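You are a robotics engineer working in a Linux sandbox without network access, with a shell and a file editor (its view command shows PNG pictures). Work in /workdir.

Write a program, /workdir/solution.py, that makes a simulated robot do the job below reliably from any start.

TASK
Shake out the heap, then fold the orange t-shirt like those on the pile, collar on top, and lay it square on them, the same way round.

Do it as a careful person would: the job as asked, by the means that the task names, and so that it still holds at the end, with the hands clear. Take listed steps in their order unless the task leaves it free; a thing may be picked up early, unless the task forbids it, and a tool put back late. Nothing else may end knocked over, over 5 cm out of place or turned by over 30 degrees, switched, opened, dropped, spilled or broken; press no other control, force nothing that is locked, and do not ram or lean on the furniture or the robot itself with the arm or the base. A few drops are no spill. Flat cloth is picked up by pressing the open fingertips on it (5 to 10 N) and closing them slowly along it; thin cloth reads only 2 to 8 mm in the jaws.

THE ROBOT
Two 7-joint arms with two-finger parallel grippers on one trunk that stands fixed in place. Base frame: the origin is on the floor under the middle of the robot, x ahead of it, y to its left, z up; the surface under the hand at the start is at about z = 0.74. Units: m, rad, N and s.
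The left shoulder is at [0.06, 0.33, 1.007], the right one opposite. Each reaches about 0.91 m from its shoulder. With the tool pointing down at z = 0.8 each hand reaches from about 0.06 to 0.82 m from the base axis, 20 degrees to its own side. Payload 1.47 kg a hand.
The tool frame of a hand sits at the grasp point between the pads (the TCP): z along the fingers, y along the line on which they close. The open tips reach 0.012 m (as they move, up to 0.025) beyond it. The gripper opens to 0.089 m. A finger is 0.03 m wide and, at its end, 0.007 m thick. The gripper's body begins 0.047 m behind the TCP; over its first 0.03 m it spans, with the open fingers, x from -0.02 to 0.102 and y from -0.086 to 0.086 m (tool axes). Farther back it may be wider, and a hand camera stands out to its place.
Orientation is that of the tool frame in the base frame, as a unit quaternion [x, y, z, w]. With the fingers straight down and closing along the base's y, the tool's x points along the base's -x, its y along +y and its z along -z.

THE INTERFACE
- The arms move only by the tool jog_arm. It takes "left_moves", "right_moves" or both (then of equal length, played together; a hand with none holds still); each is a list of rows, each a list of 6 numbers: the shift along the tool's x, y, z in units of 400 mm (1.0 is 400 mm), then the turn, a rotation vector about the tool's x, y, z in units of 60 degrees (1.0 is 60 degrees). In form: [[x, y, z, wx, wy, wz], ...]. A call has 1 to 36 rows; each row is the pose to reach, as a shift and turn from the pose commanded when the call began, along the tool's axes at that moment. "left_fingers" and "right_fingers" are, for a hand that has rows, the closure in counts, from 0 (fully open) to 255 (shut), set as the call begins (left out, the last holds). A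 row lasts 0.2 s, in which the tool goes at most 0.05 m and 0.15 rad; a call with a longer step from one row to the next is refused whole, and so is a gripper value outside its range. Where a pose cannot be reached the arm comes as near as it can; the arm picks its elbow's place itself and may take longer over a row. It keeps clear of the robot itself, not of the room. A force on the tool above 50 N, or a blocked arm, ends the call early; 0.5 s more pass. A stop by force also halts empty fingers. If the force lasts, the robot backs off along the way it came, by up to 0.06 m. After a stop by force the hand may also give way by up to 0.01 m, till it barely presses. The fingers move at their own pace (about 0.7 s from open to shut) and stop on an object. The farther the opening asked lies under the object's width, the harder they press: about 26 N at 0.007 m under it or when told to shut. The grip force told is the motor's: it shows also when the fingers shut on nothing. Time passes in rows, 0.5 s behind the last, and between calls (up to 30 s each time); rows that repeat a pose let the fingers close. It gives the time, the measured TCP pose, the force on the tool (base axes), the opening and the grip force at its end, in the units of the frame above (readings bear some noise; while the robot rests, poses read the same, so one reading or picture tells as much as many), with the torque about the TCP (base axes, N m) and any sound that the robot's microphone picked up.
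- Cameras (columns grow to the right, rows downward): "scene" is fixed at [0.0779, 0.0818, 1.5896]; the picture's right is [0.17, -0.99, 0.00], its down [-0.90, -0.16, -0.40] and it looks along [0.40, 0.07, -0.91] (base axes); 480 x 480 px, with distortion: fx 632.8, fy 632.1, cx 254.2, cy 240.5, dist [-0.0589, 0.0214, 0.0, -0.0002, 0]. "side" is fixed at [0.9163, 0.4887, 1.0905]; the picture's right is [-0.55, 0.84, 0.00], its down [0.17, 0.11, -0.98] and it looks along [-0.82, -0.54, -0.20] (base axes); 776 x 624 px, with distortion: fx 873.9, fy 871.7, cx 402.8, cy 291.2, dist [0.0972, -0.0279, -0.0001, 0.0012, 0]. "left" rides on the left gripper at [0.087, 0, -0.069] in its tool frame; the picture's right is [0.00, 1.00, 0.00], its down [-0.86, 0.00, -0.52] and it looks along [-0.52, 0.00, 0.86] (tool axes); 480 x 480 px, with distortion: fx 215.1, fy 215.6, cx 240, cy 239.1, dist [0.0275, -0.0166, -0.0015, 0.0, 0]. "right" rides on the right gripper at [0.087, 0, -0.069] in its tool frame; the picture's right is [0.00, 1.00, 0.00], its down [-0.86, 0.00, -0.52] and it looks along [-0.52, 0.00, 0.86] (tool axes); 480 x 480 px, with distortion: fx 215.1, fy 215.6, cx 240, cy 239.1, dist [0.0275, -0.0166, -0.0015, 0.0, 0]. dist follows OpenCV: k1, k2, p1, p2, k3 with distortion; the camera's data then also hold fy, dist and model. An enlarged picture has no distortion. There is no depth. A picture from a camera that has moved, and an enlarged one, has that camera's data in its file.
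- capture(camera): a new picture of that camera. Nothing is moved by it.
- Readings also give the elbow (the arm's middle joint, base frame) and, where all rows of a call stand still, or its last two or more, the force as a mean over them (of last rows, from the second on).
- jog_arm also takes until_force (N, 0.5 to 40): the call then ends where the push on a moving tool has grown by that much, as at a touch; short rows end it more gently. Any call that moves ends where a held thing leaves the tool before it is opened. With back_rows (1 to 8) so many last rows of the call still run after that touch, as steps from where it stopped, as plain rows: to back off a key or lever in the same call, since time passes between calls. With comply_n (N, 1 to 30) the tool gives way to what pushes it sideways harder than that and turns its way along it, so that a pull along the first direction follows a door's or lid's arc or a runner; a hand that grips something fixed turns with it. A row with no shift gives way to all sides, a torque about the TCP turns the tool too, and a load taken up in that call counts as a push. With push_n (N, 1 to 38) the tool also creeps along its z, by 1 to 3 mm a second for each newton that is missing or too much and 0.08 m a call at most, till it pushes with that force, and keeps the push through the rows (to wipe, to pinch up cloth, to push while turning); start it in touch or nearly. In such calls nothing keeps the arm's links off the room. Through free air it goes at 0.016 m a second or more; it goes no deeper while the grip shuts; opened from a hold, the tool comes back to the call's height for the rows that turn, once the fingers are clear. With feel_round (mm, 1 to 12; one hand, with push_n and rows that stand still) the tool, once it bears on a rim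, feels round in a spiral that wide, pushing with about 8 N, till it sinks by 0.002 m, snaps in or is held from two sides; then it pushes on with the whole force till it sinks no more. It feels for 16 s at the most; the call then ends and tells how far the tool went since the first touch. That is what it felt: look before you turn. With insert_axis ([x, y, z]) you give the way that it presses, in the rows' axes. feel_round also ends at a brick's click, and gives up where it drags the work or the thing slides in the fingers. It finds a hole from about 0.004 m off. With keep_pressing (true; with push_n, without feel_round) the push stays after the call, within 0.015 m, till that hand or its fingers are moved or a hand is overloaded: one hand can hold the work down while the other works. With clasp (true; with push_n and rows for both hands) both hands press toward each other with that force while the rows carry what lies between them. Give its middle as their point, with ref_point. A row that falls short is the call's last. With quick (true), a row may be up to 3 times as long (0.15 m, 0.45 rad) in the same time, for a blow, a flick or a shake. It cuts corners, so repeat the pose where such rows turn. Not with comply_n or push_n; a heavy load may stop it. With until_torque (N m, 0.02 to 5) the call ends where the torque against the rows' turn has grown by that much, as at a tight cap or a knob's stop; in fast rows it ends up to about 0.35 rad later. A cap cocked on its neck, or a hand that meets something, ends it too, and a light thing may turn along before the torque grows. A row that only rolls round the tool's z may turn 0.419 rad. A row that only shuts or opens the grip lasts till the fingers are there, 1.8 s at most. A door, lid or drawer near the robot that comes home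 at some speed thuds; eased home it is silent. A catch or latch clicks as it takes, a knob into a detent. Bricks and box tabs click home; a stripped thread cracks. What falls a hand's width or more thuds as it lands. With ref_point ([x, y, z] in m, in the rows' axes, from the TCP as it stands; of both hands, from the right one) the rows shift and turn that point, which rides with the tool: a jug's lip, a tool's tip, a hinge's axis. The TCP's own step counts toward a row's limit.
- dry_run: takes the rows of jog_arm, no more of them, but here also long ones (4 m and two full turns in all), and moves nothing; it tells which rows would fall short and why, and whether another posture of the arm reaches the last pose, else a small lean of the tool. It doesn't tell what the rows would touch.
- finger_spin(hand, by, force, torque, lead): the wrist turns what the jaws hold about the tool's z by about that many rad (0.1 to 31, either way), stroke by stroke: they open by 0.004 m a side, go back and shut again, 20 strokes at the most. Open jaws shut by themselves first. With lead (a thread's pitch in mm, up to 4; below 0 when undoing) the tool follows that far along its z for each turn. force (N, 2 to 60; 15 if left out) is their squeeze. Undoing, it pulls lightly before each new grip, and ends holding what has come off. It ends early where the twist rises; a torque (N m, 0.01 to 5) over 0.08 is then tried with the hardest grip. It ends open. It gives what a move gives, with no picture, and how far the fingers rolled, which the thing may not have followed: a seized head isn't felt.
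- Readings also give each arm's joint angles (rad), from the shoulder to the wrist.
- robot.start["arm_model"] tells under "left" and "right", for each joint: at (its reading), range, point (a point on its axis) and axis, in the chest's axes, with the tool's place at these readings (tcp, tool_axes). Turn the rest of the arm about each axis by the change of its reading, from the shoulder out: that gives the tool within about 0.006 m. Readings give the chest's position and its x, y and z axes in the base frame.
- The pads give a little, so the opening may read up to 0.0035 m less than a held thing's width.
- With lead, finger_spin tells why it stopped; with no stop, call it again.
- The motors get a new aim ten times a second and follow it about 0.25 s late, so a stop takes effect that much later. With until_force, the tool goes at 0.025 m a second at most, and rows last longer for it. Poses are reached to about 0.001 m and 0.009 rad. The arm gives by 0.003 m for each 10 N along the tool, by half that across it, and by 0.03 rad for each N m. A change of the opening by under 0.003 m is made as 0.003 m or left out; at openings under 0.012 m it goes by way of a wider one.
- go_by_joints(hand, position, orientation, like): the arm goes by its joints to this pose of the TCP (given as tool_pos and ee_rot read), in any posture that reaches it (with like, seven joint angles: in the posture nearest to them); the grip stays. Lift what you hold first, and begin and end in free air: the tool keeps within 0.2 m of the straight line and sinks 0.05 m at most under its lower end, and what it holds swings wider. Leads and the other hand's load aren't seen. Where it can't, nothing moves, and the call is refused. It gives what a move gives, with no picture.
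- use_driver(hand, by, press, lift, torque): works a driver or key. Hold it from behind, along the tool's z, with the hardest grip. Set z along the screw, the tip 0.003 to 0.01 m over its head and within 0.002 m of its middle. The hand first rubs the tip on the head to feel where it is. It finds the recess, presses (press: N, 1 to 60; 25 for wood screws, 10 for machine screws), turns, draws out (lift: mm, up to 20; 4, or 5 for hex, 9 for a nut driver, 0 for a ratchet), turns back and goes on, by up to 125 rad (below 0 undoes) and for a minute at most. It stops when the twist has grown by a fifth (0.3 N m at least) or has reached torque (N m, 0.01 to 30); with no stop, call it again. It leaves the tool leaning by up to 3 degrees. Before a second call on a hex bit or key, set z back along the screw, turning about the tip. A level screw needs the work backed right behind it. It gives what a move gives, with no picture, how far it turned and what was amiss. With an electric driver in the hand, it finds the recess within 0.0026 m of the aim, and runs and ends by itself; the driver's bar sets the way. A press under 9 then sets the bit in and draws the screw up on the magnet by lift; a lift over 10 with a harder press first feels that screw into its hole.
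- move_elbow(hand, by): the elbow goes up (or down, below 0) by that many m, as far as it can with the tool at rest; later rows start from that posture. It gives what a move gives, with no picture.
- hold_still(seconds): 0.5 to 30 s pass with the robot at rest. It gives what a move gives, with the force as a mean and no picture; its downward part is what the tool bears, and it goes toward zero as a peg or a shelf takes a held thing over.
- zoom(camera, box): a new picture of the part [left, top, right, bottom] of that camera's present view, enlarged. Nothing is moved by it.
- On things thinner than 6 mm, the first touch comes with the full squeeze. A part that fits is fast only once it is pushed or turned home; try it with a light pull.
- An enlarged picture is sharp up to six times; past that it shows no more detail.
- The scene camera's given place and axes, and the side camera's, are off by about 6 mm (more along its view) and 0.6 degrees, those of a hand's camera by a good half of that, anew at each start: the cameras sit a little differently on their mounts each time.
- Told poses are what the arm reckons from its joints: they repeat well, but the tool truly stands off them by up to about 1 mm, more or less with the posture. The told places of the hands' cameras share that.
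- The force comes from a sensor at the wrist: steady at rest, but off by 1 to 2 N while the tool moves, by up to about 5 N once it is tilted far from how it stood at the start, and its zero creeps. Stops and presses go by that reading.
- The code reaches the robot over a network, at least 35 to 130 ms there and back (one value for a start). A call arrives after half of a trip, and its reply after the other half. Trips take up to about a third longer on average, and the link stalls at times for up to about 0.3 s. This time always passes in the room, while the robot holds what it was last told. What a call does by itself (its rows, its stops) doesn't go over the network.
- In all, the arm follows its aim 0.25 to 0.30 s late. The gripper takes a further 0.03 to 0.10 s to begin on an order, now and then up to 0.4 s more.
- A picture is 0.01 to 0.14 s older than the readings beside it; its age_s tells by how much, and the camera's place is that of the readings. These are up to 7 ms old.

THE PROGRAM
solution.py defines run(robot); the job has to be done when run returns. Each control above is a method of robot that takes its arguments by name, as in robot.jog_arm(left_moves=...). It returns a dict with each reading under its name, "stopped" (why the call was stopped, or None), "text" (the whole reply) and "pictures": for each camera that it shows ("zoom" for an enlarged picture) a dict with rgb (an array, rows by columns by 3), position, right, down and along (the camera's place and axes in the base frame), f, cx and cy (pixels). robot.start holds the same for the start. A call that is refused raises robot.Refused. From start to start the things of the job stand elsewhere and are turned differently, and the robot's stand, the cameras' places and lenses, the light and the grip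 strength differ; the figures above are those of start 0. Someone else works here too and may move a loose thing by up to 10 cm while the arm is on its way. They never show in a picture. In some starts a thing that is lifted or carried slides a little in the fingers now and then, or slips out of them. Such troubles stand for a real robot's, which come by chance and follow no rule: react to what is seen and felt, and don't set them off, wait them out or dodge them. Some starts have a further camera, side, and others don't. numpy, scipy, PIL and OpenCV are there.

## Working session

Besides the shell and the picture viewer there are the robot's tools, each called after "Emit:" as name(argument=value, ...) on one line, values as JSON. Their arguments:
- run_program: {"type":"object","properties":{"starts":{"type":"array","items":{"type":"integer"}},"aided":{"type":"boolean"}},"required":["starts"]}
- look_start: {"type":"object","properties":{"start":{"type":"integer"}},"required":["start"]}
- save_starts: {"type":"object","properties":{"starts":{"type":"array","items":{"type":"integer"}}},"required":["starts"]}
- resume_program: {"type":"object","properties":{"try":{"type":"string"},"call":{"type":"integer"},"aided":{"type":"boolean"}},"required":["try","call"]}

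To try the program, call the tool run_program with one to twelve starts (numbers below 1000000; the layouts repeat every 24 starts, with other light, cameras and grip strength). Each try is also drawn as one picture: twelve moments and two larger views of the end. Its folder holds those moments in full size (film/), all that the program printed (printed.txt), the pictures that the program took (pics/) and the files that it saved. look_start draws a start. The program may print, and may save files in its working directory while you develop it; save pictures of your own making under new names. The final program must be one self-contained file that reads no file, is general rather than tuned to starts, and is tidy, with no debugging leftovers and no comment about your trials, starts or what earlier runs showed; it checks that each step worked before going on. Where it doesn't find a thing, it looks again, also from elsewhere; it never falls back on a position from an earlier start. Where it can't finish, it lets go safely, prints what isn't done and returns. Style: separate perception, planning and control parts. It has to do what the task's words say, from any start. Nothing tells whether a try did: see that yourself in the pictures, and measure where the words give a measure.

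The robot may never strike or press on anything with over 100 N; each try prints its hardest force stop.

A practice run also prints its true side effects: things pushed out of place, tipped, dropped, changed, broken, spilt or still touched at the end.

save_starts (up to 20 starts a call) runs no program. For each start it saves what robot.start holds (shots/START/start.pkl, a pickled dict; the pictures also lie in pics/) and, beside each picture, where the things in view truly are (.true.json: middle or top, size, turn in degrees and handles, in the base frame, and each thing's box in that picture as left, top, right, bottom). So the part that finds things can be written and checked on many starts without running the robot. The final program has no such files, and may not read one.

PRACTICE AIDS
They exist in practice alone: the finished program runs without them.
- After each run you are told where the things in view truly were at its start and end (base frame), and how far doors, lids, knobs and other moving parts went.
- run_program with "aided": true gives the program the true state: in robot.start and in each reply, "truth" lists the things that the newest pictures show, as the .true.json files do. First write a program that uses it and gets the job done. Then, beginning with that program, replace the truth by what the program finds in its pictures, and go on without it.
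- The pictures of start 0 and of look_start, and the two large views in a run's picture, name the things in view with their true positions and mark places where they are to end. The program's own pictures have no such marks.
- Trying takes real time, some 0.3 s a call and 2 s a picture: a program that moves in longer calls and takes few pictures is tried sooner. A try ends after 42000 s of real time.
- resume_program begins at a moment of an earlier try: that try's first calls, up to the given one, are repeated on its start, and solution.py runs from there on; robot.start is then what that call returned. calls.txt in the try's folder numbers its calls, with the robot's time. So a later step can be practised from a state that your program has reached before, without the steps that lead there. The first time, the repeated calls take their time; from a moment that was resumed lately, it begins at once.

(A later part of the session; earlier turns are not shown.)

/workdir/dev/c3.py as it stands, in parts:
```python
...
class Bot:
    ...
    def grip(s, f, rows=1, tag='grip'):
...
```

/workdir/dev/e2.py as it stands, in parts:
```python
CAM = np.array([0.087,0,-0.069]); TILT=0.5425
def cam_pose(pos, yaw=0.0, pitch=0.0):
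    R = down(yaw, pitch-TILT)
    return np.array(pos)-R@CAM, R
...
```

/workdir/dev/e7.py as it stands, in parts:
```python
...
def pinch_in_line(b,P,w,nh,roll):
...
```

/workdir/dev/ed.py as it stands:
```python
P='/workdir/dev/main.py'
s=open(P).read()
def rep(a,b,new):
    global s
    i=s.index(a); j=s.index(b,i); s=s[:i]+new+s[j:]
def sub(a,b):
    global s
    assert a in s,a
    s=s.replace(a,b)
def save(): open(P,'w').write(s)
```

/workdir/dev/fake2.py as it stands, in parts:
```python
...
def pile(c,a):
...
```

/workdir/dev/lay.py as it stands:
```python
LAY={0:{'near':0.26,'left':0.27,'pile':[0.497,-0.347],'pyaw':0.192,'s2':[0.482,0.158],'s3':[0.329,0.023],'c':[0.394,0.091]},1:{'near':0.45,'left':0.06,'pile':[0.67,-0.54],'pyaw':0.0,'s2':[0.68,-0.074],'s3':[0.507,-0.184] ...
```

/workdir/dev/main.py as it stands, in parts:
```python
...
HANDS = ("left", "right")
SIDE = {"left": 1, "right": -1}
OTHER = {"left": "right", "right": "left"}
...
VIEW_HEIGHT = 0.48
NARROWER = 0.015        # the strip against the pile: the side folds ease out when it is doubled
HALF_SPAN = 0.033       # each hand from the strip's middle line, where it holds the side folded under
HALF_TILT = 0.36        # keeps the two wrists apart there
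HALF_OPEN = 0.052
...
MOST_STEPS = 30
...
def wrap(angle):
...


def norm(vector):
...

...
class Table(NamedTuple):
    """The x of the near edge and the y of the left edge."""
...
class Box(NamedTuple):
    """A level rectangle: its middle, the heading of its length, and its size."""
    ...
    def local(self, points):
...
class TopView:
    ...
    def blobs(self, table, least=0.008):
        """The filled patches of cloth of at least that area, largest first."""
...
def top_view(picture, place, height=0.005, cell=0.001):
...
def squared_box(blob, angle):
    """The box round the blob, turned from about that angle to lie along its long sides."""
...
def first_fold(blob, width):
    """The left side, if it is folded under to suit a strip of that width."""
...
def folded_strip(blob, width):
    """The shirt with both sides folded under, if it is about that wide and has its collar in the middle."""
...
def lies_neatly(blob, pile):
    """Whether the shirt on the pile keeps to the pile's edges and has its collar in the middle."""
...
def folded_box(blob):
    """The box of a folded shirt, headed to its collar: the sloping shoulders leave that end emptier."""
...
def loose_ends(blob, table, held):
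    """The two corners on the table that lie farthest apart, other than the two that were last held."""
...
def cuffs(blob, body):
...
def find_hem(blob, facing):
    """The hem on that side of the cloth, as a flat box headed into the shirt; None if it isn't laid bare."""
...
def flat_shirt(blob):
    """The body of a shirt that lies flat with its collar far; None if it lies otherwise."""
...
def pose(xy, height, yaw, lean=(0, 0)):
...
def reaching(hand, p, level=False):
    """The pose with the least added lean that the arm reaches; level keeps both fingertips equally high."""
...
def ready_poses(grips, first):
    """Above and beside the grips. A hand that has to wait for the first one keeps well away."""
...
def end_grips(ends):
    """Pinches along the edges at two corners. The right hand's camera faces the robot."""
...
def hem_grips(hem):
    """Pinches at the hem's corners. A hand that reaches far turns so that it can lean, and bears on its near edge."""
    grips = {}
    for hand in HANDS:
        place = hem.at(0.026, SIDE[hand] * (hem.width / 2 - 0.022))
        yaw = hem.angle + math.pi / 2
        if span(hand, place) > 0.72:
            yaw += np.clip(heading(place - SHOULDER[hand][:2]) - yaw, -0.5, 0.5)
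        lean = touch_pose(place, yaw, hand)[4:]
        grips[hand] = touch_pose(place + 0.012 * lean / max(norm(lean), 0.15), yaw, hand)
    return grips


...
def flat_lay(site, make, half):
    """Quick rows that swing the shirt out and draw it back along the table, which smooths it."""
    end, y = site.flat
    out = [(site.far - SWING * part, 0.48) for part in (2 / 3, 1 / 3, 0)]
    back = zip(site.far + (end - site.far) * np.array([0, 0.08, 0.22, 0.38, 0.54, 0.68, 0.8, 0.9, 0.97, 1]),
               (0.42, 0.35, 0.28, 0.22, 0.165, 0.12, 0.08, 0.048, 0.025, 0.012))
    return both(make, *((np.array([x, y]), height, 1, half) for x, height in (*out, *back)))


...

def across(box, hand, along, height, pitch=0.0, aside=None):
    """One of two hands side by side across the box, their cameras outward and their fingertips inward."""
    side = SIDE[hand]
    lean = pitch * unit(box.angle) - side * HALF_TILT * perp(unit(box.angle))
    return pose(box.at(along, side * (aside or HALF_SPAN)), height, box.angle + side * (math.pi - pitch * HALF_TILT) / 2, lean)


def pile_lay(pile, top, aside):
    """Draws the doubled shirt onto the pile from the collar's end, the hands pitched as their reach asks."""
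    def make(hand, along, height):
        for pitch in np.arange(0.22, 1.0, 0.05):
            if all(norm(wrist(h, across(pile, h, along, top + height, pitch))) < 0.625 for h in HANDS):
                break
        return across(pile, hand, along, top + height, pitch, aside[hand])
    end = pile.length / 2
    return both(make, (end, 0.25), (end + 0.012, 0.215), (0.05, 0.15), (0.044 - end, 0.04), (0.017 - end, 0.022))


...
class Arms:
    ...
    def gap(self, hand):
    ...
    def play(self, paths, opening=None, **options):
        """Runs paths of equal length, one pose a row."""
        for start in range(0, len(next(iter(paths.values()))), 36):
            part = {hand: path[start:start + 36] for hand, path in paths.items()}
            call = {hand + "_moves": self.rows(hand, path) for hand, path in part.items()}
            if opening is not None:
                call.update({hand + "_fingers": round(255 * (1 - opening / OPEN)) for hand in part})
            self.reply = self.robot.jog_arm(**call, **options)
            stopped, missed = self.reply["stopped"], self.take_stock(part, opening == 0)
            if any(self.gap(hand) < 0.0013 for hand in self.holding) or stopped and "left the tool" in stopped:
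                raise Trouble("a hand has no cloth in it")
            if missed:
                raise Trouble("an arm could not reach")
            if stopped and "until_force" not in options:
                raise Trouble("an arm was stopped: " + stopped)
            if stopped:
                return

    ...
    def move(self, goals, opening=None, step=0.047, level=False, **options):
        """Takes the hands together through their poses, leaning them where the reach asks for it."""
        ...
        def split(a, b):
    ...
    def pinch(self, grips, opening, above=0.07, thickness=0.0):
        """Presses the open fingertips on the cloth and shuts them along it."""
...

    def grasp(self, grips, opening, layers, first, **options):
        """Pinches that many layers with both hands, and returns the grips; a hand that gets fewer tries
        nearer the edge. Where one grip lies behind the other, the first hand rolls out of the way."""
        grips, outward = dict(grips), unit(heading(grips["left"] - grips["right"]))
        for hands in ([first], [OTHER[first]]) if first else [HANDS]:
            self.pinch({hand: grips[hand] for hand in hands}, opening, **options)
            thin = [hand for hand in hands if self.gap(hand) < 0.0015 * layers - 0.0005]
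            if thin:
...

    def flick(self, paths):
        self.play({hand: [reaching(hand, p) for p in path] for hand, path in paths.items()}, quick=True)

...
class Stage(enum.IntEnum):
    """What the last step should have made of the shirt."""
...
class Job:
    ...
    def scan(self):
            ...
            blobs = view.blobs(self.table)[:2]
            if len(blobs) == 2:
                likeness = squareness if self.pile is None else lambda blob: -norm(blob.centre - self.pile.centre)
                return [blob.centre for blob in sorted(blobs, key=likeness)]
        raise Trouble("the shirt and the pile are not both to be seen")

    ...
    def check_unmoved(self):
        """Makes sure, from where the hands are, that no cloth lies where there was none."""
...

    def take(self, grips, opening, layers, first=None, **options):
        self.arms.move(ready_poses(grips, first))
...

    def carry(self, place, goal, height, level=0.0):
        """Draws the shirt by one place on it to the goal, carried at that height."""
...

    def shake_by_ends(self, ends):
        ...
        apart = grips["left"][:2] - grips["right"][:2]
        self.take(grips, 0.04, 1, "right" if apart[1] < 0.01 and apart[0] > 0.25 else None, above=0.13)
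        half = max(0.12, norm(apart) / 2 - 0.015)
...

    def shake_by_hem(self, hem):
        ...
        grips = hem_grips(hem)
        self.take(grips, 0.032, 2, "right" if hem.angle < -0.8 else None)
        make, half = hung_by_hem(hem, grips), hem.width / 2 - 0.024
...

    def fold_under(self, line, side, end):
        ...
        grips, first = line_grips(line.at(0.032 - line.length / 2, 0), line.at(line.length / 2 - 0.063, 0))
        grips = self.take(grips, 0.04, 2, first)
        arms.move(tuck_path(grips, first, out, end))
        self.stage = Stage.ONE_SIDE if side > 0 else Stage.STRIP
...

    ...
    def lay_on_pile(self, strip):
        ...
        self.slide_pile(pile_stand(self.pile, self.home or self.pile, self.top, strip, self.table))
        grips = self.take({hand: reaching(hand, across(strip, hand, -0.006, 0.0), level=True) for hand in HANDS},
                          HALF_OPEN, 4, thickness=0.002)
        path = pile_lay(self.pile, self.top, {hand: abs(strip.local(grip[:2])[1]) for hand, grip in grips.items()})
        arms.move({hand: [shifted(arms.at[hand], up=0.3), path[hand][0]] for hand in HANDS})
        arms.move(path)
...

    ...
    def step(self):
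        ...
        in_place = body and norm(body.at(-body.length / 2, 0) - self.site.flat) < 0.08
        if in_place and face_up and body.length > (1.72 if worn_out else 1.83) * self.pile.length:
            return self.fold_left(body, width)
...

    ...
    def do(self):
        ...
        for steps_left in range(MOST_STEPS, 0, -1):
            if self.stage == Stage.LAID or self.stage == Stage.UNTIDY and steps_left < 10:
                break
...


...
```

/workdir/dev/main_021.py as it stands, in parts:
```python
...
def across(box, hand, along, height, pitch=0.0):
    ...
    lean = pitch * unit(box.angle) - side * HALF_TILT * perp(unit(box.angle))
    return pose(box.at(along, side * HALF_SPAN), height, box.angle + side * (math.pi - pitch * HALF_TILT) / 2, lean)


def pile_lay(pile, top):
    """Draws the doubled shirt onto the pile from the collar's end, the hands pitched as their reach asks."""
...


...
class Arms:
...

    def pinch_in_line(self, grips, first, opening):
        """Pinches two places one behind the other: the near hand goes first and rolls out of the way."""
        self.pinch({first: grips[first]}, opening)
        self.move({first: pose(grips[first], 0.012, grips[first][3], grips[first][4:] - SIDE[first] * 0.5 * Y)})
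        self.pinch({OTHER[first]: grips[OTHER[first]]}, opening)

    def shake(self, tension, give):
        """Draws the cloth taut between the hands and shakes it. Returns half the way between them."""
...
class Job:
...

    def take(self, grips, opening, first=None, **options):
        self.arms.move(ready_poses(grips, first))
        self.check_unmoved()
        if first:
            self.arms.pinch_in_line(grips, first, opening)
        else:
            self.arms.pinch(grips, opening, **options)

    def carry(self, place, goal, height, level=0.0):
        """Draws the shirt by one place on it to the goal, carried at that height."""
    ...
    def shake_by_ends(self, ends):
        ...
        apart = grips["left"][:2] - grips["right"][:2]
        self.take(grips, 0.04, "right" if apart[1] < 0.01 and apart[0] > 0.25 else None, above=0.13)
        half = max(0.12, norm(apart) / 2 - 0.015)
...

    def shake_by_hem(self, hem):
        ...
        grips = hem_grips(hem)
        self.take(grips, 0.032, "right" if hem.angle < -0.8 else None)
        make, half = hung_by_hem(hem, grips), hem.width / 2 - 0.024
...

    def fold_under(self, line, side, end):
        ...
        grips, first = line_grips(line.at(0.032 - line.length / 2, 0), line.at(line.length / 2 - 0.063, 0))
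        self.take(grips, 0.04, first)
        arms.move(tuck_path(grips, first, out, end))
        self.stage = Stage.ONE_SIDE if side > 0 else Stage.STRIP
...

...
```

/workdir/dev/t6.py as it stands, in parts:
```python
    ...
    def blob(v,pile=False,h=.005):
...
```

```bash
cd /workdir/dev && cp main.py main_022.py && python3 - <<'E'
from ed import *
sub("NARROWER = 0.015 ","NARROWER = 0.008 ")
sub("HALF_SPAN = 0.033 ","HALF_SPAN = 0.025 ")
sub("HALF_TILT = 0.36 ","HALF_TILT = 0.4  ")
sub("place + 0.012 * lean / max(norm(lean), 0.15)","place + 0.018 * lean / max(norm(lean), 0.15)")
sub("[0, 0.08, 0.22, 0.38, 0.54, 0.68, 0.8, 0.9, 0.97, 1]","[0, 0.08, 0.22, 0.38, 0.54, 0.69, 0.82, 0.93, 0.99, 1]")
sub("0.12, 0.08, 0.048, 0.025, 0.012)","0.12, 0.082, 0.053, 0.03, 0.012)")
rep("    def grasp(","    def flick(",'''    def pinch_in_line(self, grips, first, opening):
        """Pinches two places one behind the other: the near hand goes first and rolls out of the way."""
        self.pinch({first: grips[first]}, opening)
        self.move({first: pose(grips[first], 0.012, grips[first][3], grips[first][4:] - SIDE[first] * 0.5 * Y)})
        self.pinch({OTHER[first]: grips[OTHER[first]]}, opening)

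''')
rep("    def take(self","    def carry",'''    def take(self, grips, opening, first=None, **options):
        self.arms.move(ready_poses(grips, first))
        self.check_unmoved()
        if first:
            self.arms.pinch_in_line(grips, first, opening)
        else:
            self.arms.pinch(grips, opening, **options)

''')
sub("""self.take(grips, 0.04, 1, "right" if""","""self.take(grips, 0.04, "right" if""")
sub("""self.take(grips, 0.032, 2, "right" if""","""self.take(grips, 0.032, "right" if""")
sub("        grips = self.take(grips, 0.04, 2, first)\n","        self.take(grips, 0.04, first)\n")
sub("""        grips = self.take({hand: reaching(hand, across(strip, hand, -0.006, 0.0), level=True) for hand in HANDS},
                          HALF_OPEN, 4, thickness=0.002)
        path = pile_lay(self.pile, self.top, {hand: abs(strip.local(grip[:2])[1]) for hand, grip in grips.items()})
""","""        self.take({hand: reaching(hand, across(strip, hand, -0.006, 0.0), level=True) for hand in HANDS},
                  HALF_OPEN, thickness=0.002)
        path = pile_lay(self.pile, self.top)
""")
sub("pitch=0.0, aside=None):","pitch=0.0):")
sub("side * (aside or HALF_SPAN)","side * HALF_SPAN")
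sub("def pile_lay(pile, top, aside):","def pile_lay(pile, top):")
sub("pitch, aside[hand])","pitch)")
sub("(1.72 if worn_out else 1.83)","(1.7 if worn_out else 1.77)")
sub("steps_left < 10","steps_left < MOST_STEPS / 2")
sub("""            if any(self.gap(hand) < 0.0013 for hand in self.holding) or stopped and "left the tool" in stopped:""",
    """            if any(self.gap(hand) < 0.0013 or "left the tool" in (stopped or "") for hand in self.holding):""")
sub("""            if len(blobs) == 2:
                likeness = squareness if self.pile is None else lambda blob: -norm(blob.centre - self.pile.centre)
                return [blob.centre for blob in sorted(blobs, key=likeness)]
""","""            if len(blobs) >= (2 if self.stage < Stage.UNTIDY else 1):
                blobs.sort(key=squareness if self.pile is None else lambda blob: -norm(blob.centre - self.pile.centre))
                return blobs[0].centre, blobs[-1].centre
""")
save()
E
cd /workdir; cat > dev/t9.py <<'E'
"""fuzz every classifier on every recorded picture; margin of the pile's collar test"""
import sys,pickle,glob,re,traceback,warnings,collections
sys.path.insert(0,'/workdir/dev')
from main import *; from lay import LAY
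from multiprocessing import Pool
warnings.simplefilter('error')
def one(f):
    d=f.rsplit('/',1)[0]; n=int(d.split('start')[1])%24; L=LAY[n]; T=Table(L['near'],L['left'])
    p,t=pickle.load(open(f,'rb')); a=np.array(p['along']); c=(np.array(p['position'])+a*(0.75-p['position'][2])/a[2])[:2]
    out=[]
    if norm(c)>1.5: return out
    for b in top_view(p,c).blobs(T):
        for name,fn in dict(hemY=lambda:find_hem(b,Y),hemX=lambda:find_hem(b,-X),flat=lambda:flat_shirt(b),ff=lambda:first_fold(b,.173),strip=lambda:folded_strip(b,.173),
            neat=lambda:lies_neatly(b,Box(b.centre,0.,.22,.18)),fb=lambda:folded_box(b),sq=lambda:squared_box(b,0.),le=lambda:end_grips(loose_ends(b,T,[b.centre])),cf=lambda:cuffs(b,Box(b.centre,0.))).items():
            try: fn()
            except Exception as e: out.append((name,type(e).__name__,str(e)[:60],f))
    return out
def margin(f):
    d=f.rsplit('/',1)[0]; n=int(d.split('start')[1])%24; L=LAY[n]; T=Table(L['near'],L['left'])
    p,t=pickle.load(open(f,'rb')); P=[x for x in t if x['name'].startswith('folded')]
    if not P: return None
    c=np.array(P[0]['centre'][:2]); b=min(top_view(p,c,.045).blobs(T),key=lambda b:norm(b.centre-c)); B=folded_box(b); al=B.local(b.points)[:,0]/B.length
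    return round((al<-.43).sum()/(al>.43).sum(),2),round(wrap(B.angle-math.radians(max(P,key=lambda x:x['centre'][2])['yaw']+90)),2),round(B.length*1000),round(B.width*1000)
if __name__=='__main__':
    with Pool(4) as P:
        R=sum(P.map(one,glob.glob('/workdir/runs/02[12]_start*/v*.pkl')),[])
        print(collections.Counter(r[:3] for r in R)); print(R[:5])
        print(sorted(x for x in P.map(margin,glob.glob('/workdir/runs/02[12]_start*/v04.pkl')) if x))
E
nproc; time python3 dev/t9.py
```

```text
2
Counter()
[]
[(np.float64(1.72), np.float64(0.01), 219, 181), (np.float64(1.75), np.float64(0.01), 221, 183), (np.float64(1.75), np.float64(0.01), 222, 185), (np.float64(1.76), np.float64(0.01), 217, 180), (np.float64(1.78), np.float64(0.01), 221, 183), (np.float64(1.79), np.float64(0.0), 218, 180), (np.float64(1.81), np.float64(-0.0), 218, 181), (np.float64(1.81), np.float64(0.01), 221, 182), (np.float64(1.82), np.float64(0.01), 219, 182), (np.float64(1.82), np.float64(0.01), 221, 183), (np.float64(1.83), np.float64(-0.0), 220, 182), (np.float64(1.84), np.float64(-0.0), 219, 182), (np.float64(1.85), np.float64(0.03), 217, 180), (np.float64(1.91), np.float64(0.02), 220, 182), (np.float64(1.92), np.float64(0.01), 227, 188), (np.float64(1.92), np.float64(0.02), 218, 180), (np.float64(1.93), np.float64(0.0), 221, 183), (np.float64(1.93), np.float64(0.01), 218, 180), (np.float64(1.93), np.float64(0.02), 218, 180), (np.float64(1.96), np.float64(0.03), 223, 185), (np.float64(1.97), np.float64(0.02), 221, 182), (np.float64(2.0), np.float64(0.02), 220, 183), (np.float64(2.03), np.float64(0.02), 217, 180), (np.float64(2.07), np.float64(0.03), 222, 184)]Exception ignored in: <_io.FileIO name='/workdir/runs/022_start70/v16.pkl' mode='rb' closefd=True>
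Traceback (most recent call last):
  File "/workdir/dev/t9.py", line 9, in one
    p,t=pickle.load(open(f,'rb')); a=np.array(p['along']); c=(np.array(p['position'])+a*(0.75-p['position'][2])/a[2])[:2]
ResourceWarning: unclosed file <_io.BufferedReader name='/workdir/runs/022_start70/v16.pkl'>
Exception ignored in: <_io.FileIO name='/workdir/runs/022_start59/v16.pkl' mode='rb' closefd=True>
Traceback (most recent call last):
  File "/workdir/dev/t9.py", line 9, in one
    p,t=pickle.load(open(f,'rb')); a=np.array(p['along']); c=(np.array(p['position'])+a*(0.75-p['position'][2])/a[2])[:2]
ResourceWarning: unclosed file <_io.BufferedReader name='/workdir/runs/022_start59/v16.pkl'>
Exception ignored in: <_io.FileIO name='/workdir/runs/022_start53/v18.pkl' mode='rb' closefd=True>
Traceback (most recent call last):
  File "/workdir/dev/t9.py", line 9, in one
    p,t=pickle.load(open(f,'rb')); a=np.array(p['along']); c=(np.array(p['position'])+a*(0.75-p['position'][2])/a[2])[:2]
ResourceWarning: unclosed file <_io.BufferedReader name='/workdir/runs/022_start53/v18.pkl'>
Exception ignored in: <_io.FileIO name='/workdir/runs/021_start25/v04.pkl' mode='rb' closefd=True>
Traceback (most recent call last):
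  File "/workdir/dev/t9.py", line 9, in one
    p,t=pickle.load(open(f,'rb')); a=np.array(p['along']); c=(np.array(p['position'])+a*(0.75-p['position'][2])/a[2])[:2]
ResourceWarning: unclosed file <_io.BufferedReader name='/workdir/runs/021_start25/v04.pkl'>
Exception ignored in: <_io.FileIO name='/workdir/runs/021_start25/v05.pkl' mode='rb' closefd=True>
Traceback (most recent call last):
  File "/workdir/dev/t9.py", line 9, in one
    p,t=pickle.load(open(f,'rb')); a=np.array(p['along']); c=(np.array(p['position'])+a*(0.75-p['position'][2])/a[2])[:2]
ResourceWarning: unclosed file <_io.BufferedReader name='/workdir/runs/021_start25/v05.pkl'>
Exception ignored in: <_io.FileIO name='/workdir/runs/022_start53/v12.pkl' mode='rb' closefd=True>
Traceback (most recent call last):
  File "/workdir/dev/t9.py", line 9, in one
    p,t=pickle.load(open(f,'rb')); a=np.array(p['along']); c=(np.array(p['position'])+a*(0.75-p['position'][2])/a[2])[:2]
ResourceWarning: unclosed file <_io.BufferedReader name='/workdir/runs/022_start53/v12.pkl'>
Exception ignored in: <_io.FileIO name='/workdir/runs/022_start70/v01.pkl' mode='rb' closefd=True>
Traceback (most recent call last):
  File "/workdir/dev/t9.py", line 9, in one
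    p,t=pickle.load(open(f,'rb')); a=np.array(p['along']); c=(np.array(p['position'])+a*(0.75-p['position'][2])/a[2])[:2]
ResourceWarning: unclosed file <_io.BufferedReader name='/workdir/runs/022_start70/v01.pkl'>
Exception ignored in: <_io.FileIO name='/workdir/runs/022_start59/v01.pkl' mode='rb' closefd=True>
Traceback (most recent call last):
  File "/workdir/dev/t9.py", line 9, in one
    p,t=pickle.load(open(f,'rb')); a=np.array(p['along']); c=(np.array(p['position'])+a*(0.75-p['position'][2])/a[2])[:2]
ResourceWarning: unclosed file <_io.BufferedReader name='/workdir/runs/022_start59/v01.pkl'>
Exception ignored in: <_io.FileIO name='/workdir/runs/021_start25/v03.pkl' mode='rb' closefd=True>
Traceback (most recent call last):
  File "/workdir/dev/t9.py", line 9, in one
    p,t=pickle.load(open(f,'rb')); a=np.array(p['along']); c=(np.array(p['position'])+a*(0.75-p['position'][2])/a[2])[:2]
ResourceWarning: unclosed file <_io.BufferedReader name='/workdir/runs/021_start25/v03.pkl'>
Exception ignored in: <_io.FileIO name='/workdir/runs/022_start70/v17.pkl' mode='rb' closefd=True>
Traceback (most recent call last):
  File "/workdir/dev/t9.py", line 9, in one
    p,t=pickle.load(open(f,'rb')); a=np.array(p['along']); c=(np.array(p['position'])+a*(0.75-p['position'][2])/a[2])[:2]
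ResourceWarning: unclosed file <_io.BufferedReader name='/workdir/runs/022_start70/v17.pkl'>
Exception ignored in: <_io.FileIO name='/workdir/runs/021_start25/v06.pkl' mode='rb' closefd=True>
Traceback (most recent call last):
  File "/workdir/dev/t9.py", line 9, in one
    p,t=pickle.load(open(f,'rb')); a=np.array(p['along']); c=(np.array(p['position'])+a*(0.75-p['position'][2])/a[2])[:2]
ResourceWarning: unclosed file <_io.BufferedReader name='/workdir/runs/021_start25/v06.pkl'>
Exception ignored in: <_io.FileIO name='/workdir/runs/022_start59/v17.pkl' mode='rb' closefd=True>
Traceback (most recent call last):
  File "/workdir/dev/t9.py", line 9, in one
    p,t=pickle.load(open(f,'rb')); a=np.array(p['along']); c=(np.array(p['position'])+a*(0.75-p['position'][2])/a[2])[:2]
ResourceWarning: unclosed file <_io.BufferedReader name='/workdir/runs/022_start59/v17.pkl'>
Exception ignored in: <_io.FileIO name='/workdir/runs/022_start53/v11.pkl' mode='rb' closefd=True>
Traceback (most recent call last):
  File "/workdir/dev/t9.py", line 9, in one
    p,t=pickle.load(open(f,'rb')); a=np.array(p['along']); c=(np.array(p['position'])+a*(0.75-p['position'][2])/a[2])[:2]
ResourceWarning: unclosed file <_io.BufferedReader name='/workdir/runs/022_start53/v11.pkl'>
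Exception ignored in: <_io.FileIO name='/workdir/runs/022_start70/v13.pkl' mode='rb' closefd=True>
Traceback (most recent call last):
  File "/workdir/dev/t9.py", line 9, in one
    p,t=pickle.load(open(f,'rb')); a=np.array(p['along']); c=(np.array(p['position'])+a*(0.75-p['position'][2])/a[2])[:2]
ResourceWarning: unclosed file <_io.BufferedReader name='/workdir/runs/022_start70/v13.pkl'>
Exception ignored in: <_io.FileIO name='/workdir/runs/022_start59/v13.pkl' mode='rb' closefd=True>
Traceback (most recent call last):
  File "/workdir/dev/t9.py", line 9, in one
    p,t=pickle.load(open(f,'rb')); a=np.array(p['along']); c=(np.array(p['position'])+a*(0.75-p['position'][2])/a[2])[:2]
ResourceWarning: unclosed file <_io.BufferedReader name='/workdir/runs/022_start59/v13.pkl'>
Exception ignored in: <_io.FileIO name='/workdir/runs/021_start25/v07.pkl' mode='rb' closefd=True>
Traceback (most recent call last):
  File "/workdir/dev/t9.py", line 9, in one
    p,t=pickle.load(open(f,'rb')); a=np.array(p['along']); c=(np.array(p['position'])+a*(0.75-p['position'][2])/a[2])[:2]
ResourceWarning: unclosed file <_io.BufferedReader name='/workdir/runs/021_start25/v07.pkl'>
Exception ignored in: <_io.FileIO name='/workdir/runs/022_start59/v15.pkl' mode='rb' closefd=True>
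Traceback (most recent call last):
  File "/workdir/dev/t9.py", line 9, in one
    p,t=pickle.load(open(f,'rb')); a=np.array(p['along']); c=(np.array(p['position'])+a*(0.75-p['position'][2])/a[2])[:2]
ResourceWarning: unclosed file <_io.BufferedReader name='/workdir/runs/022_start59/v15.pkl'>
Exception ignored in: <_io.FileIO name='/workdir/runs/022_start70/v15.pkl' mode='rb' closefd=True>
Traceback (most recent call last):
  File "/workdir/dev/t9.py", line 9, in one
    p,t=pickle.load(open(f,'rb')); a=np.array(p['along']); c=(np.array(p['position'])+a*(0.75-p['position'][2])/a[2])[:2]
ResourceWarning: unclosed file <_io.BufferedReader name='/workdir/runs/022_start70/v15.pkl'>
Exception ignored in: <_io.FileIO name='/workdir/runs/022_start59/v04.pkl' mode='rb' closefd=True>
Traceback (most recent call last):
  File "/workdir/dev/t9.py", line 9, in one
    p,t=pickle.load(open(f,'rb')); a=np.array(p['along']); c=(np.array(p['position'])+a*(0.75-p['position'][2])/a[2])[:2]
ResourceWarning: unclosed file <_io.BufferedReader name='/workdir/runs/022_start59/v04.pkl'>
Exception ignored in: <_io.FileIO name='/workdir/runs/022_start53/v14.pkl' mode='rb' closefd=True>
Traceback (most recent call last):
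  File "/workdir/dev/t9.py", line 9, in one
    p,t=pickle.load(open(f,'rb')); a=np.array(p['along']); c=(np.array(p['position'])+a*(0.75-p['position'][2])/a[2])[:2]
ResourceWarning: unclosed file <_io.BufferedReader name='/workdir/runs/022_start53/v14.pkl'>
Exception ignored in: <_io.FileIO name='/workdir/runs/022_start53/v08.pkl' mode='rb' closefd=True>
Traceback (most recent call last):
  File "/workdir/dev/t9.py", line 9, in one
    p,t=pickle.load(open(f,'rb')); a=np.array(p['along']); c=(np.array(p['position'])+a*(0.75-p['position'][2])/a[2])[:2]
ResourceWarning: unclosed file <_io.BufferedReader name='/workdir/runs/022_start53/v08.pkl'>
Exception ignored in: <_io.FileIO name='/workdir/runs/022_start53/v02.pkl' mode='rb' closefd=True>
Traceback (most recent call last):
  File "/workdir/dev/t9.py", line 9, in one
    p,t=pickle.load(open(f,'rb')); a=np.array(p['along']); c=(np.array(p['position'])+a*(0.75-p['position'][2])/a[2])[:2]
ResourceWarning: unclosed file <_io.BufferedReader name='/workdir/runs/022_start53/v02.pkl'>
Exception ignored in: <_io.FileIO name='/workdir/runs/022_start59/v05.pkl' mode='rb' closefd=True>
Traceback (most recent call last):
  File "/workdir/dev/t9.py", line 9, in one
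    p,t=pickle.load(open(f,'rb')); a=np.array(p['along']); c=(np.array(p['position'])+a*(0.75-p['position'][2])/a[2])[:2]
ResourceWarning: unclosed file <_io.BufferedReader name='/workdir/runs/022_start59/v05.pkl'>
Exception ignored in: <_io.FileIO name='/workdir/runs/021_start25/v10.pkl' mode='rb' closefd=True>
Traceback (most recent call last):
  File "/workdir/dev/t9.py", line 9, in one
    p,t=pickle.load(open(f,'rb')); a=np.array(p['along']); c=(np.array(p['position'])+a*(0.75-p['position'][2])/a[2])[:2]
ResourceWarning: unclosed file <_io.BufferedReader name='/workdir/runs/021_start25/v10.pkl'>
Exception ignored in: <_io.FileIO name='/workdir/runs/022_start53/v22.pkl' mode='rb' closefd=True>
Traceback (most recent call last):
  File "/workdir/dev/t9.py", line 9, in one
    p,t=pickle.load(open(f,'rb')); a=np.array(p['along']); c=(np.array(p['position'])+a*(0.75-p['position'][2])/a[2])[:2]
ResourceWarning: unclosed file <_io.BufferedReader name='/workdir/runs/022_start53/v22.pkl'>
Exception ignored in: <_io.FileIO name='/workdir/runs/022_start70/v04.pkl' mode='rb' closefd=True>
Traceback (most recent call last):
  File "/workdir/dev/t9.py", line 9, in one
    p,t=pickle.load(open(f,'rb')); a=np.array(p['along']); c=(np.array(p['position'])+a*(0.75-p['position'][2])/a[2])[:2]
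ResourceWarning: unclosed file <_io.BufferedReader name='/workdir/runs/022_start70/v04.pkl'>
Exception ignored in: <_io.FileIO name='/workdir/runs/022_start59/v03.pkl' mode='rb' closefd=True>
Traceback (most recent call last):
  File "/workdir/dev/t9.py", line 9, in one
    p,t=pickle.load(open(f,'rb')); a=np.array(p['along']); c=(np.array(p['position'])+a*(0.75-p['position'][2])/a[2])[:2]
ResourceWarning: unclosed file <_io.BufferedReader name='/workdir/runs/022_start59/v03.pkl'>
Exception ignored in: <_io.FileIO name='/workdir/runs/022_start53/v09.pkl' mode='rb' closefd=True>
Traceback (most recent call last):
  File "/workdir/dev/t9.py", line 9, in one
    p,t=pickle.load(open(f,'rb')); a=np.array(p['along']); c=(np.array(p['position'])+a*(0.75-p['position'][2])/a[2])[:2]
ResourceWarning: unclosed file <_io.BufferedReader name='/workdir/runs/022_start53/v09.pkl'>
Exception ignored in: <_io.FileIO name='/workdir/runs/022_start70/v05.pkl' mode='rb' closefd=True>
Traceback (most recent call last):
  File "/workdir/dev/t9.py", line 9, in one
    p,t=pickle.load(open(f,'rb')); a=np.array(p['along']); c=(np.array(p['position'])+a*(0.75-p['position'][2])/a[2])[:2]
ResourceWarning: unclosed file <_io.BufferedReader name='/workdir/runs/022_start70/v05.pkl'>
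Exception ignored in: <_io.FileIO name='/workdir/runs/021_start25/v12.pkl' mode='rb' closefd=True>
Traceback (most recent call last):
  File "/workdir/dev/t9.py", line 9, in one
    p,t=pickle.load(open(f,'rb')); a=np.array(p['along']); c=(np.array(p['position'])+a*(0.75-p['position'][2])/a[2])[:2]
ResourceWarning: unclosed file <_io.BufferedReader name='/workdir/runs/021_start25/v12.pkl'>
Exception ignored in: <_io.FileIO name='/workdir/runs/022_start59/v06.pkl' mode='rb' closefd=True>
Traceback (most recent call last):
  File "/workdir/dev/t9.py", line 9, in one
    p,t=pickle.load(open(f,'rb')); a=np.array(p['along']); c=(np.array(p['position'])+a*(0.75-p['position'][2])/a[2])[:2]
ResourceWarning: unclosed file <_io.BufferedReader name='/workdir/runs/022_start59/v06.pkl'>
Exception ignored in: <_io.FileIO name='/workdir/runs/022_start57/v20.pkl' mode='rb' closefd=True>
Traceback (most recent call last):
  File "/workdir/dev/t9.py", line 9, in one
    p,t=pickle.load(open(f,'rb')); a=np.array(p['along']); c=(np.array(p['position'])+a*(0.75-p['position'][2])/a[2])[:2]
ResourceWarning: unclosed file <_io.BufferedReader name='/workdir/runs/022_start57/v20.pkl'>
Exception ignored in: <_io.FileIO name='/workdir/runs/022_start70/v03.pkl' mode='rb' closefd=True>
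Traceback (most recent call last):
  File "/workdir/dev/t9.py", line 9, in one
    p,t=pickle.load(open(f,'rb')); a=np.array(p['along']); c=(np.array(p['position'])+a*(0.75-p['position'][2])/a[2])[:2]
ResourceWarning: unclosed file <_io.BufferedReader name='/workdir/runs/022_start70/v03.pkl'>
Exception ignored in: <_io.FileIO name='/workdir/runs/022_start70/v06.pkl' mode='rb' closefd=True>
Traceback (most recent call last):
  File "/workdir/dev/t9.py", line 9, in one
    p,t=pickle.load(open(f,'rb')); a=np.array(p['along']); c=(np.array(p['position'])+a*(0.75-p['position'][2])/a[2])[:2]
ResourceWarning: unclosed file <_io.BufferedReader name='/workdir/runs/022_start70/v06.pkl'>
Exception ignored in: <_io.FileIO name='/workdir/runs/022_start59/v07.pkl' mode='rb' closefd=True>
Traceback (most recent call last):
  File "/workdir/dev/t9.py", line 9, in one
    p,t=pickle.load(open(f,'rb')); a=np.array(p['along']); c=(np.array(p['position'])+a*(0.75-p['position'][2])/a[2])[:2]
ResourceWarning: unclosed file <_io.BufferedReader name='/workdir/runs/022_start59/v07.pkl'>
Exception ignored in: <_io.FileIO name='/workdir/runs/021_start25/v11.pkl' mode='rb' closefd=True>
Traceback (most recent call last):
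  File "/workdir/dev/t9.py", line 9, in one
    p,t=pickle.load(open(f,'rb')); a=np.array(p['along']); c=(np.array(p['position'])+a*(0.75-p['position'][2])/a[2])[:2]
ResourceWarning: unclosed file <_io.BufferedReader name='/workdir/runs/021_start25/v11.pkl'>
Exception ignored in: <_io.FileIO name='/workdir/runs/022_start57/v19.pkl' mode='rb' closefd=True>
Traceback (most recent call last):
  File "/workdir/dev/t9.py", line 9, in one
    p,t=pickle.load(open(f,'rb')); a=np.array(p['along']); c=(np.array(p['position'])+a*(0.75-p['position'][2])/a[2])[:2]
< truncated lines 185-2454 >
...array(p['along']); c=(np.array(p['position'])+a*(0.75-p['position'][2])/a[2])[:2]
ResourceWarning: unclosed file <_io.BufferedReader name='/workdir/runs/021_start31/v14.pkl'>
Exception ignored in: <_io.FileIO name='/workdir/runs/021_start30/v06.pkl' mode='rb' closefd=True>
Traceback (most recent call last):
  File "/workdir/dev/t9.py", line 9, in one
    p,t=pickle.load(open(f,'rb')); a=np.array(p['along']); c=(np.array(p['position'])+a*(0.75-p['position'][2])/a[2])[:2]
ResourceWarning: unclosed file <_io.BufferedReader name='/workdir/runs/021_start30/v06.pkl'>
Exception ignored in: <_io.FileIO name='/workdir/runs/021_start31/v08.pkl' mode='rb' closefd=True>
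Traceback (most recent call last):
  File "/workdir/dev/t9.py", line 9, in one
    p,t=pickle.load(open(f,'rb')); a=np.array(p['along']); c=(np.array(p['position'])+a*(0.75-p['position'][2])/a[2])[:2]
ResourceWarning: unclosed file <_io.BufferedReader name='/workdir/runs/021_start31/v08.pkl'>
Exception ignored in: <_io.FileIO name='/workdir/runs/021_start40/v16.pkl' mode='rb' closefd=True>
Traceback (most recent call last):
  File "/workdir/dev/t9.py", line 9, in one
    p,t=pickle.load(open(f,'rb')); a=np.array(p['along']); c=(np.array(p['position'])+a*(0.75-p['position'][2])/a[2])[:2]
ResourceWarning: unclosed file <_io.BufferedReader name='/workdir/runs/021_start40/v16.pkl'>
Exception ignored in: <_io.FileIO name='/workdir/runs/021_start40/v08.pkl' mode='rb' closefd=True>
Traceback (most recent call last):
  File "/workdir/dev/t9.py", line 9, in one
    p,t=pickle.load(open(f,'rb')); a=np.array(p['along']); c=(np.array(p['position'])+a*(0.75-p['position'][2])/a[2])[:2]
ResourceWarning: unclosed file <_io.BufferedReader name='/workdir/runs/021_start40/v08.pkl'>
Exception ignored in: <_io.FileIO name='/workdir/runs/021_start31/v02.pkl' mode='rb' closefd=True>
Traceback (most recent call last):
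  File "/workdir/dev/t9.py", line 9, in one
    p,t=pickle.load(open(f,'rb')); a=np.array(p['along']); c=(np.array(p['position'])+a*(0.75-p['position'][2])/a[2])[:2]
ResourceWarning: unclosed file <_io.BufferedReader name='/workdir/runs/021_start31/v02.pkl'>
Exception ignored in: <_io.FileIO name='/workdir/runs/021_start31/v09.pkl' mode='rb' closefd=True>
Traceback (most recent call last):
  File "/workdir/dev/t9.py", line 9, in one
    p,t=pickle.load(open(f,'rb')); a=np.array(p['along']); c=(np.array(p['position'])+a*(0.75-p['position'][2])/a[2])[:2]
ResourceWarning: unclosed file <_io.BufferedReader name='/workdir/runs/021_start31/v09.pkl'>
Exception ignored in: <_io.FileIO name='/workdir/runs/021_start40/v41.pkl' mode='rb' closefd=True>
Traceback (most recent call last):
  File "/workdir/dev/t9.py", line 9, in one
    p,t=pickle.load(open(f,'rb')); a=np.array(p['along']); c=(np.array(p['position'])+a*(0.75-p['position'][2])/a[2])[:2]
ResourceWarning: unclosed file <_io.BufferedReader name='/workdir/runs/021_start40/v41.pkl'>
Exception ignored in: <_io.FileIO name='/workdir/runs/021_start40/v35.pkl' mode='rb' closefd=True>
Traceback (most recent call last):
  File "/workdir/dev/t9.py", line 9, in one
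    p,t=pickle.load(open(f,'rb')); a=np.array(p['along']); c=(np.array(p['position'])+a*(0.75-p['position'][2])/a[2])[:2]
ResourceWarning: unclosed file <_io.BufferedReader name='/workdir/runs/021_start40/v35.pkl'>
Exception ignored in: <_io.FileIO name='/workdir/runs/021_start40/v43.pkl' mode='rb' closefd=True>
Traceback (most recent call last):
  File "/workdir/dev/t9.py", line 9, in one
    p,t=pickle.load(open(f,'rb')); a=np.array(p['along']); c=(np.array(p['position'])+a*(0.75-p['position'][2])/a[2])[:2]
ResourceWarning: unclosed file <_io.BufferedReader name='/workdir/runs/021_start40/v43.pkl'>
Exception ignored in: <_io.FileIO name='/workdir/runs/021_start40/v25.pkl' mode='rb' closefd=True>
Traceback (most recent call last):
  File "/workdir/dev/t9.py", line 9, in one
    p,t=pickle.load(open(f,'rb')); a=np.array(p['along']); c=(np.array(p['position'])+a*(0.75-p['position'][2])/a[2])[:2]
ResourceWarning: unclosed file <_io.BufferedReader name='/workdir/runs/021_start40/v25.pkl'>
Exception ignored in: <_io.FileIO name='/workdir/runs/021_start40/v38.pkl' mode='rb' closefd=True>
Traceback (most recent call last):
  File "/workdir/dev/t9.py", line 9, in one
    p,t=pickle.load(open(f,'rb')); a=np.array(p['along']); c=(np.array(p['position'])+a*(0.75-p['position'][2])/a[2])[:2]
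ResourceWarning: unclosed file <_io.BufferedReader name='/workdir/runs/021_start40/v38.pkl'>
Exception ignored in: <_io.FileIO name='/workdir/runs/021_start40/v02.pkl' mode='rb' closefd=True>
Traceback (most recent call last):
  File "/workdir/dev/t9.py", line 9, in one
    p,t=pickle.load(open(f,'rb')); a=np.array(p['along']); c=(np.array(p['position'])+a*(0.75-p['position'][2])/a[2])[:2]
ResourceWarning: unclosed file <_io.BufferedReader name='/workdir/runs/021_start40/v02.pkl'>
Exception ignored in: <_io.FileIO name='/workdir/runs/021_start40/v01.pkl' mode='rb' closefd=True>
Traceback (most recent call last):
  File "/workdir/dev/t9.py", line 9, in one
    p,t=pickle.load(open(f,'rb')); a=np.array(p['along']); c=(np.array(p['position'])+a*(0.75-p['position'][2])/a[2])[:2]
ResourceWarning: unclosed file <_io.BufferedReader name='/workdir/runs/021_start40/v01.pkl'>
Exception ignored in: <_io.FileIO name='/workdir/runs/021_start40/v26.pkl' mode='rb' closefd=True>
Traceback (most recent call last):
  File "/workdir/dev/t9.py", line 9, in one
    p,t=pickle.load(open(f,'rb')); a=np.array(p['along']); c=(np.array(p['position'])+a*(0.75-p['position'][2])/a[2])[:2]
ResourceWarning: unclosed file <_io.BufferedReader name='/workdir/runs/021_start40/v26.pkl'>
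Exception ignored in: <_io.FileIO name='/workdir/runs/022_start57/v04.pkl' mode='rb' closefd=True>
Traceback (most recent call last):
  File "/workdir/dev/t9.py", line 20, in margin
    p,t=pickle.load(open(f,'rb')); P=[x for x in t if x['name'].startswith('folded')]
ResourceWarning: unclosed file <_io.BufferedReader name='/workdir/runs/022_start57/v04.pkl'>
Exception ignored in: <_io.FileIO name='/workdir/runs/022_start59/v04.pkl' mode='rb' closefd=True>
Traceback (most recent call last):
  File "/workdir/dev/t9.py", line 20, in margin
    p,t=pickle.load(open(f,'rb')); P=[x for x in t if x['name'].startswith('folded')]
ResourceWarning: unclosed file <_io.BufferedReader name='/workdir/runs/022_start59/v04.pkl'>
Exception ignored in: <_io.FileIO name='/workdir/runs/021_start26/v04.pkl' mode='rb' closefd=True>
Traceback (most recent call last):
  File "/workdir/dev/t9.py", line 20, in margin
    p,t=pickle.load(open(f,'rb')); P=[x for x in t if x['name'].startswith('folded')]
ResourceWarning: unclosed file <_io.BufferedReader name='/workdir/runs/021_start26/v04.pkl'>
Exception ignored in: <_io.FileIO name='/workdir/runs/022_start70/v04.pkl' mode='rb' closefd=True>
Traceback (most recent call last):
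  File "/workdir/dev/t9.py", line 20, in margin
    p,t=pickle.load(open(f,'rb')); P=[x for x in t if x['name'].startswith('folded')]
ResourceWarning: unclosed file <_io.BufferedReader name='/workdir/runs/022_start70/v04.pkl'>
Exception ignored in: <_io.FileIO name='/workdir/runs/021_start25/v04.pkl' mode='rb' closefd=True>
Traceback (most recent call last):
  File "/workdir/dev/t9.py", line 20, in margin
    p,t=pickle.load(open(f,'rb')); P=[x for x in t if x['name'].startswith('folded')]
ResourceWarning: unclosed file <_io.BufferedReader name='/workdir/runs/021_start25/v04.pkl'>
Exception ignored in: <_io.FileIO name='/workdir/runs/021_start43/v04.pkl' mode='rb' closefd=True>
Traceback (most recent call last):
  File "/workdir/dev/t9.py", line 20, in margin
    p,t=pickle.load(open(f,'rb')); P=[x for x in t if x['name'].startswith('folded')]
ResourceWarning: unclosed file <_io.BufferedReader name='/workdir/runs/021_start43/v04.pkl'>
Exception ignored in: <_io.FileIO name='/workdir/runs/022_start50/v04.pkl' mode='rb' closefd=True>
Traceback (most recent call last):
  File "/workdir/dev/t9.py", line 20, in margin
    p,t=pickle.load(open(f,'rb')); P=[x for x in t if x['name'].startswith('folded')]
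ResourceWarning: unclosed file <_io.BufferedReader name='/workdir/runs/022_start50/v04.pkl'>
Exception ignored in: <_io.FileIO name='/workdir/runs/022_start53/v04.pkl' mode='rb' closefd=True>
Traceback (most recent call last):
  File "/workdir/dev/t9.py", line 20, in margin
    p,t=pickle.load(open(f,'rb')); P=[x for x in t if x['name'].startswith('folded')]
ResourceWarning: unclosed file <_io.BufferedReader name='/workdir/runs/022_start53/v04.pkl'>
Exception ignored in: <_io.FileIO name='/workdir/runs/021_start24/v04.pkl' mode='rb' closefd=True>
Traceback (most recent call last):
  File "/workdir/dev/t9.py", line 20, in margin
    p,t=pickle.load(open(f,'rb')); P=[x for x in t if x['name'].startswith('folded')]
ResourceWarning: unclosed file <_io.BufferedReader name='/workdir/runs/021_start24/v04.pkl'>
Exception ignored in: <_io.FileIO name='/workdir/runs/022_start54/v04.pkl' mode='rb' closefd=True>
Traceback (most recent call last):
  File "/workdir/dev/t9.py", line 20, in margin
    p,t=pickle.load(open(f,'rb')); P=[x for x in t if x['name'].startswith('folded')]
ResourceWarning: unclosed file <_io.BufferedReader name='/workdir/runs/022_start54/v04.pkl'>
Exception ignored in: <_io.FileIO name='/workdir/runs/022_start64/v04.pkl' mode='rb' closefd=True>
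Traceback (most recent call last):
  File "/workdir/dev/t9.py", line 20, in margin
    p,t=pickle.load(open(f,'rb')); P=[x for x in t if x['name'].startswith('folded')]
ResourceWarning: unclosed file <_io.BufferedReader name='/workdir/runs/022_start64/v04.pkl'>
Exception ignored in: <_io.FileIO name='/workdir/runs/021_start32/v04.pkl' mode='rb' closefd=True>
Traceback (most recent call last):
  File "/workdir/dev/t9.py", line 20, in margin
    p,t=pickle.load(open(f,'rb')); P=[x for x in t if x['name'].startswith('folded')]
ResourceWarning: unclosed file <_io.BufferedReader name='/workdir/runs/021_start32/v04.pkl'>
Exception ignored in: <_io.FileIO name='/workdir/runs/021_start46/v04.pkl' mode='rb' closefd=True>
Traceback (most recent call last):
  File "/workdir/dev/t9.py", line 20, in margin
    p,t=pickle.load(open(f,'rb')); P=[x for x in t if x['name'].startswith('folded')]
ResourceWarning: unclosed file <_io.BufferedReader name='/workdir/runs/021_start46/v04.pkl'>
Exception ignored in: <_io.FileIO name='/workdir/runs/022_start60/v04.pkl' mode='rb' closefd=True>
Traceback (most recent call last):
  File "/workdir/dev/t9.py", line 20, in margin
    p,t=pickle.load(open(f,'rb')); P=[x for x in t if x['name'].startswith('folded')]
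ResourceWarning: unclosed file <_io.BufferedReader name='/workdir/runs/022_start60/v04.pkl'>
Exception ignored in: <_io.FileIO name='/workdir/runs/021_start28/v04.pkl' mode='rb' closefd=True>
Traceback (most recent call last):
  File "/workdir/dev/t9.py", line 20, in margin
    p,t=pickle.load(open(f,'rb')); P=[x for x in t if x['name'].startswith('folded')]
ResourceWarning: unclosed file <_io.BufferedReader name='/workdir/runs/021_start28/v04.pkl'>
Exception ignored in: <_io.FileIO name='/workdir/runs/022_start163/v04.pkl' mode='rb' closefd=True>
Traceback (most recent call last):
  File "/workdir/dev/t9.py", line 20, in margin
    p,t=pickle.load(open(f,'rb')); P=[x for x in t if x['name'].startswith('folded')]
ResourceWarning: unclosed file <_io.BufferedReader name='/workdir/runs/022_start163/v04.pkl'>
Exception ignored in: <_io.FileIO name='/workdir/runs/022_start49/v04.pkl' mode='rb' closefd=True>
Traceback (most recent call last):
  File "/workdir/dev/t9.py", line 20, in margin
    p,t=pickle.load(open(f,'rb')); P=[x for x in t if x['name'].startswith('folded')]
ResourceWarning: unclosed file <_io.BufferedReader name='/workdir/runs/022_start49/v04.pkl'>
Exception ignored in: <_io.FileIO name='/workdir/runs/021_start38/v04.pkl' mode='rb' closefd=True>
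Traceback (most recent call last):
  File "/workdir/dev/t9.py", line 20, in margin
    p,t=pickle.load(open(f,'rb')); P=[x for x in t if x['name'].startswith('folded')]
ResourceWarning: unclosed file <_io.BufferedReader name='/workdir/runs/021_start38/v04.pkl'>
Exception ignored in: <_io.FileIO name='/workdir/runs/021_start29/v04.pkl' mode='rb' closefd=True>
Traceback (most recent call last):
  File "/workdir/dev/t9.py", line 20, in margin
    p,t=pickle.load(open(f,'rb')); P=[x for x in t if x['name'].startswith('folded')]
ResourceWarning: unclosed file <_io.BufferedReader name='/workdir/runs/021_start29/v04.pkl'>
Exception ignored in: <_io.FileIO name='/workdir/runs/021_start40/v04.pkl' mode='rb' closefd=True>
Traceback (most recent call last):
  File "/workdir/dev/t9.py", line 20, in margin
    p,t=pickle.load(open(f,'rb')); P=[x for x in t if x['name'].startswith('folded')]
ResourceWarning: unclosed file <_io.BufferedReader name='/workdir/runs/021_start40/v04.pkl'>
Exception ignored in: <_io.FileIO name='/workdir/runs/022_start68/v04.pkl' mode='rb' closefd=True>
Traceback (most recent call last):
  File "/workdir/dev/t9.py", line 20, in margin
    p,t=pickle.load(open(f,'rb')); P=[x for x in t if x['name'].startswith('folded')]
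ResourceWarning: unclosed file <_io.BufferedReader name='/workdir/runs/022_start68/v04.pkl'>
Exception ignored in: <_io.FileIO name='/workdir/runs/021_start30/v04.pkl' mode='rb' closefd=True>
Traceback (most recent call last):
  File "/workdir/dev/t9.py", line 20, in margin
    p,t=pickle.load(open(f,'rb')); P=[x for x in t if x['name'].startswith('folded')]
ResourceWarning: unclosed file <_io.BufferedReader name='/workdir/runs/021_start30/v04.pkl'>
Exception ignored in: <_io.FileIO name='/workdir/runs/022_start63/v04.pkl' mode='rb' closefd=True>
Traceback (most recent call last):
  File "/workdir/dev/t9.py", line 20, in margin
    p,t=pickle.load(open(f,'rb')); P=[x for x in t if x['name'].startswith('folded')]
ResourceWarning: unclosed file <_io.BufferedReader name='/workdir/runs/022_start63/v04.pkl'>
Exception ignored in: <_io.FileIO name='/workdir/runs/021_start31/v04.pkl' mode='rb' closefd=True>
Traceback (most recent call last):
  File "/workdir/dev/t9.py", line 20, in margin
    p,t=pickle.load(open(f,'rb')); P=[x for x in t if x['name'].startswith('folded')]
ResourceWarning: unclosed file <_io.BufferedReader name='/workdir/runs/021_start31/v04.pkl'>

real	1m11.668s
user	2m12.751s
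sys	0m6.512s
```

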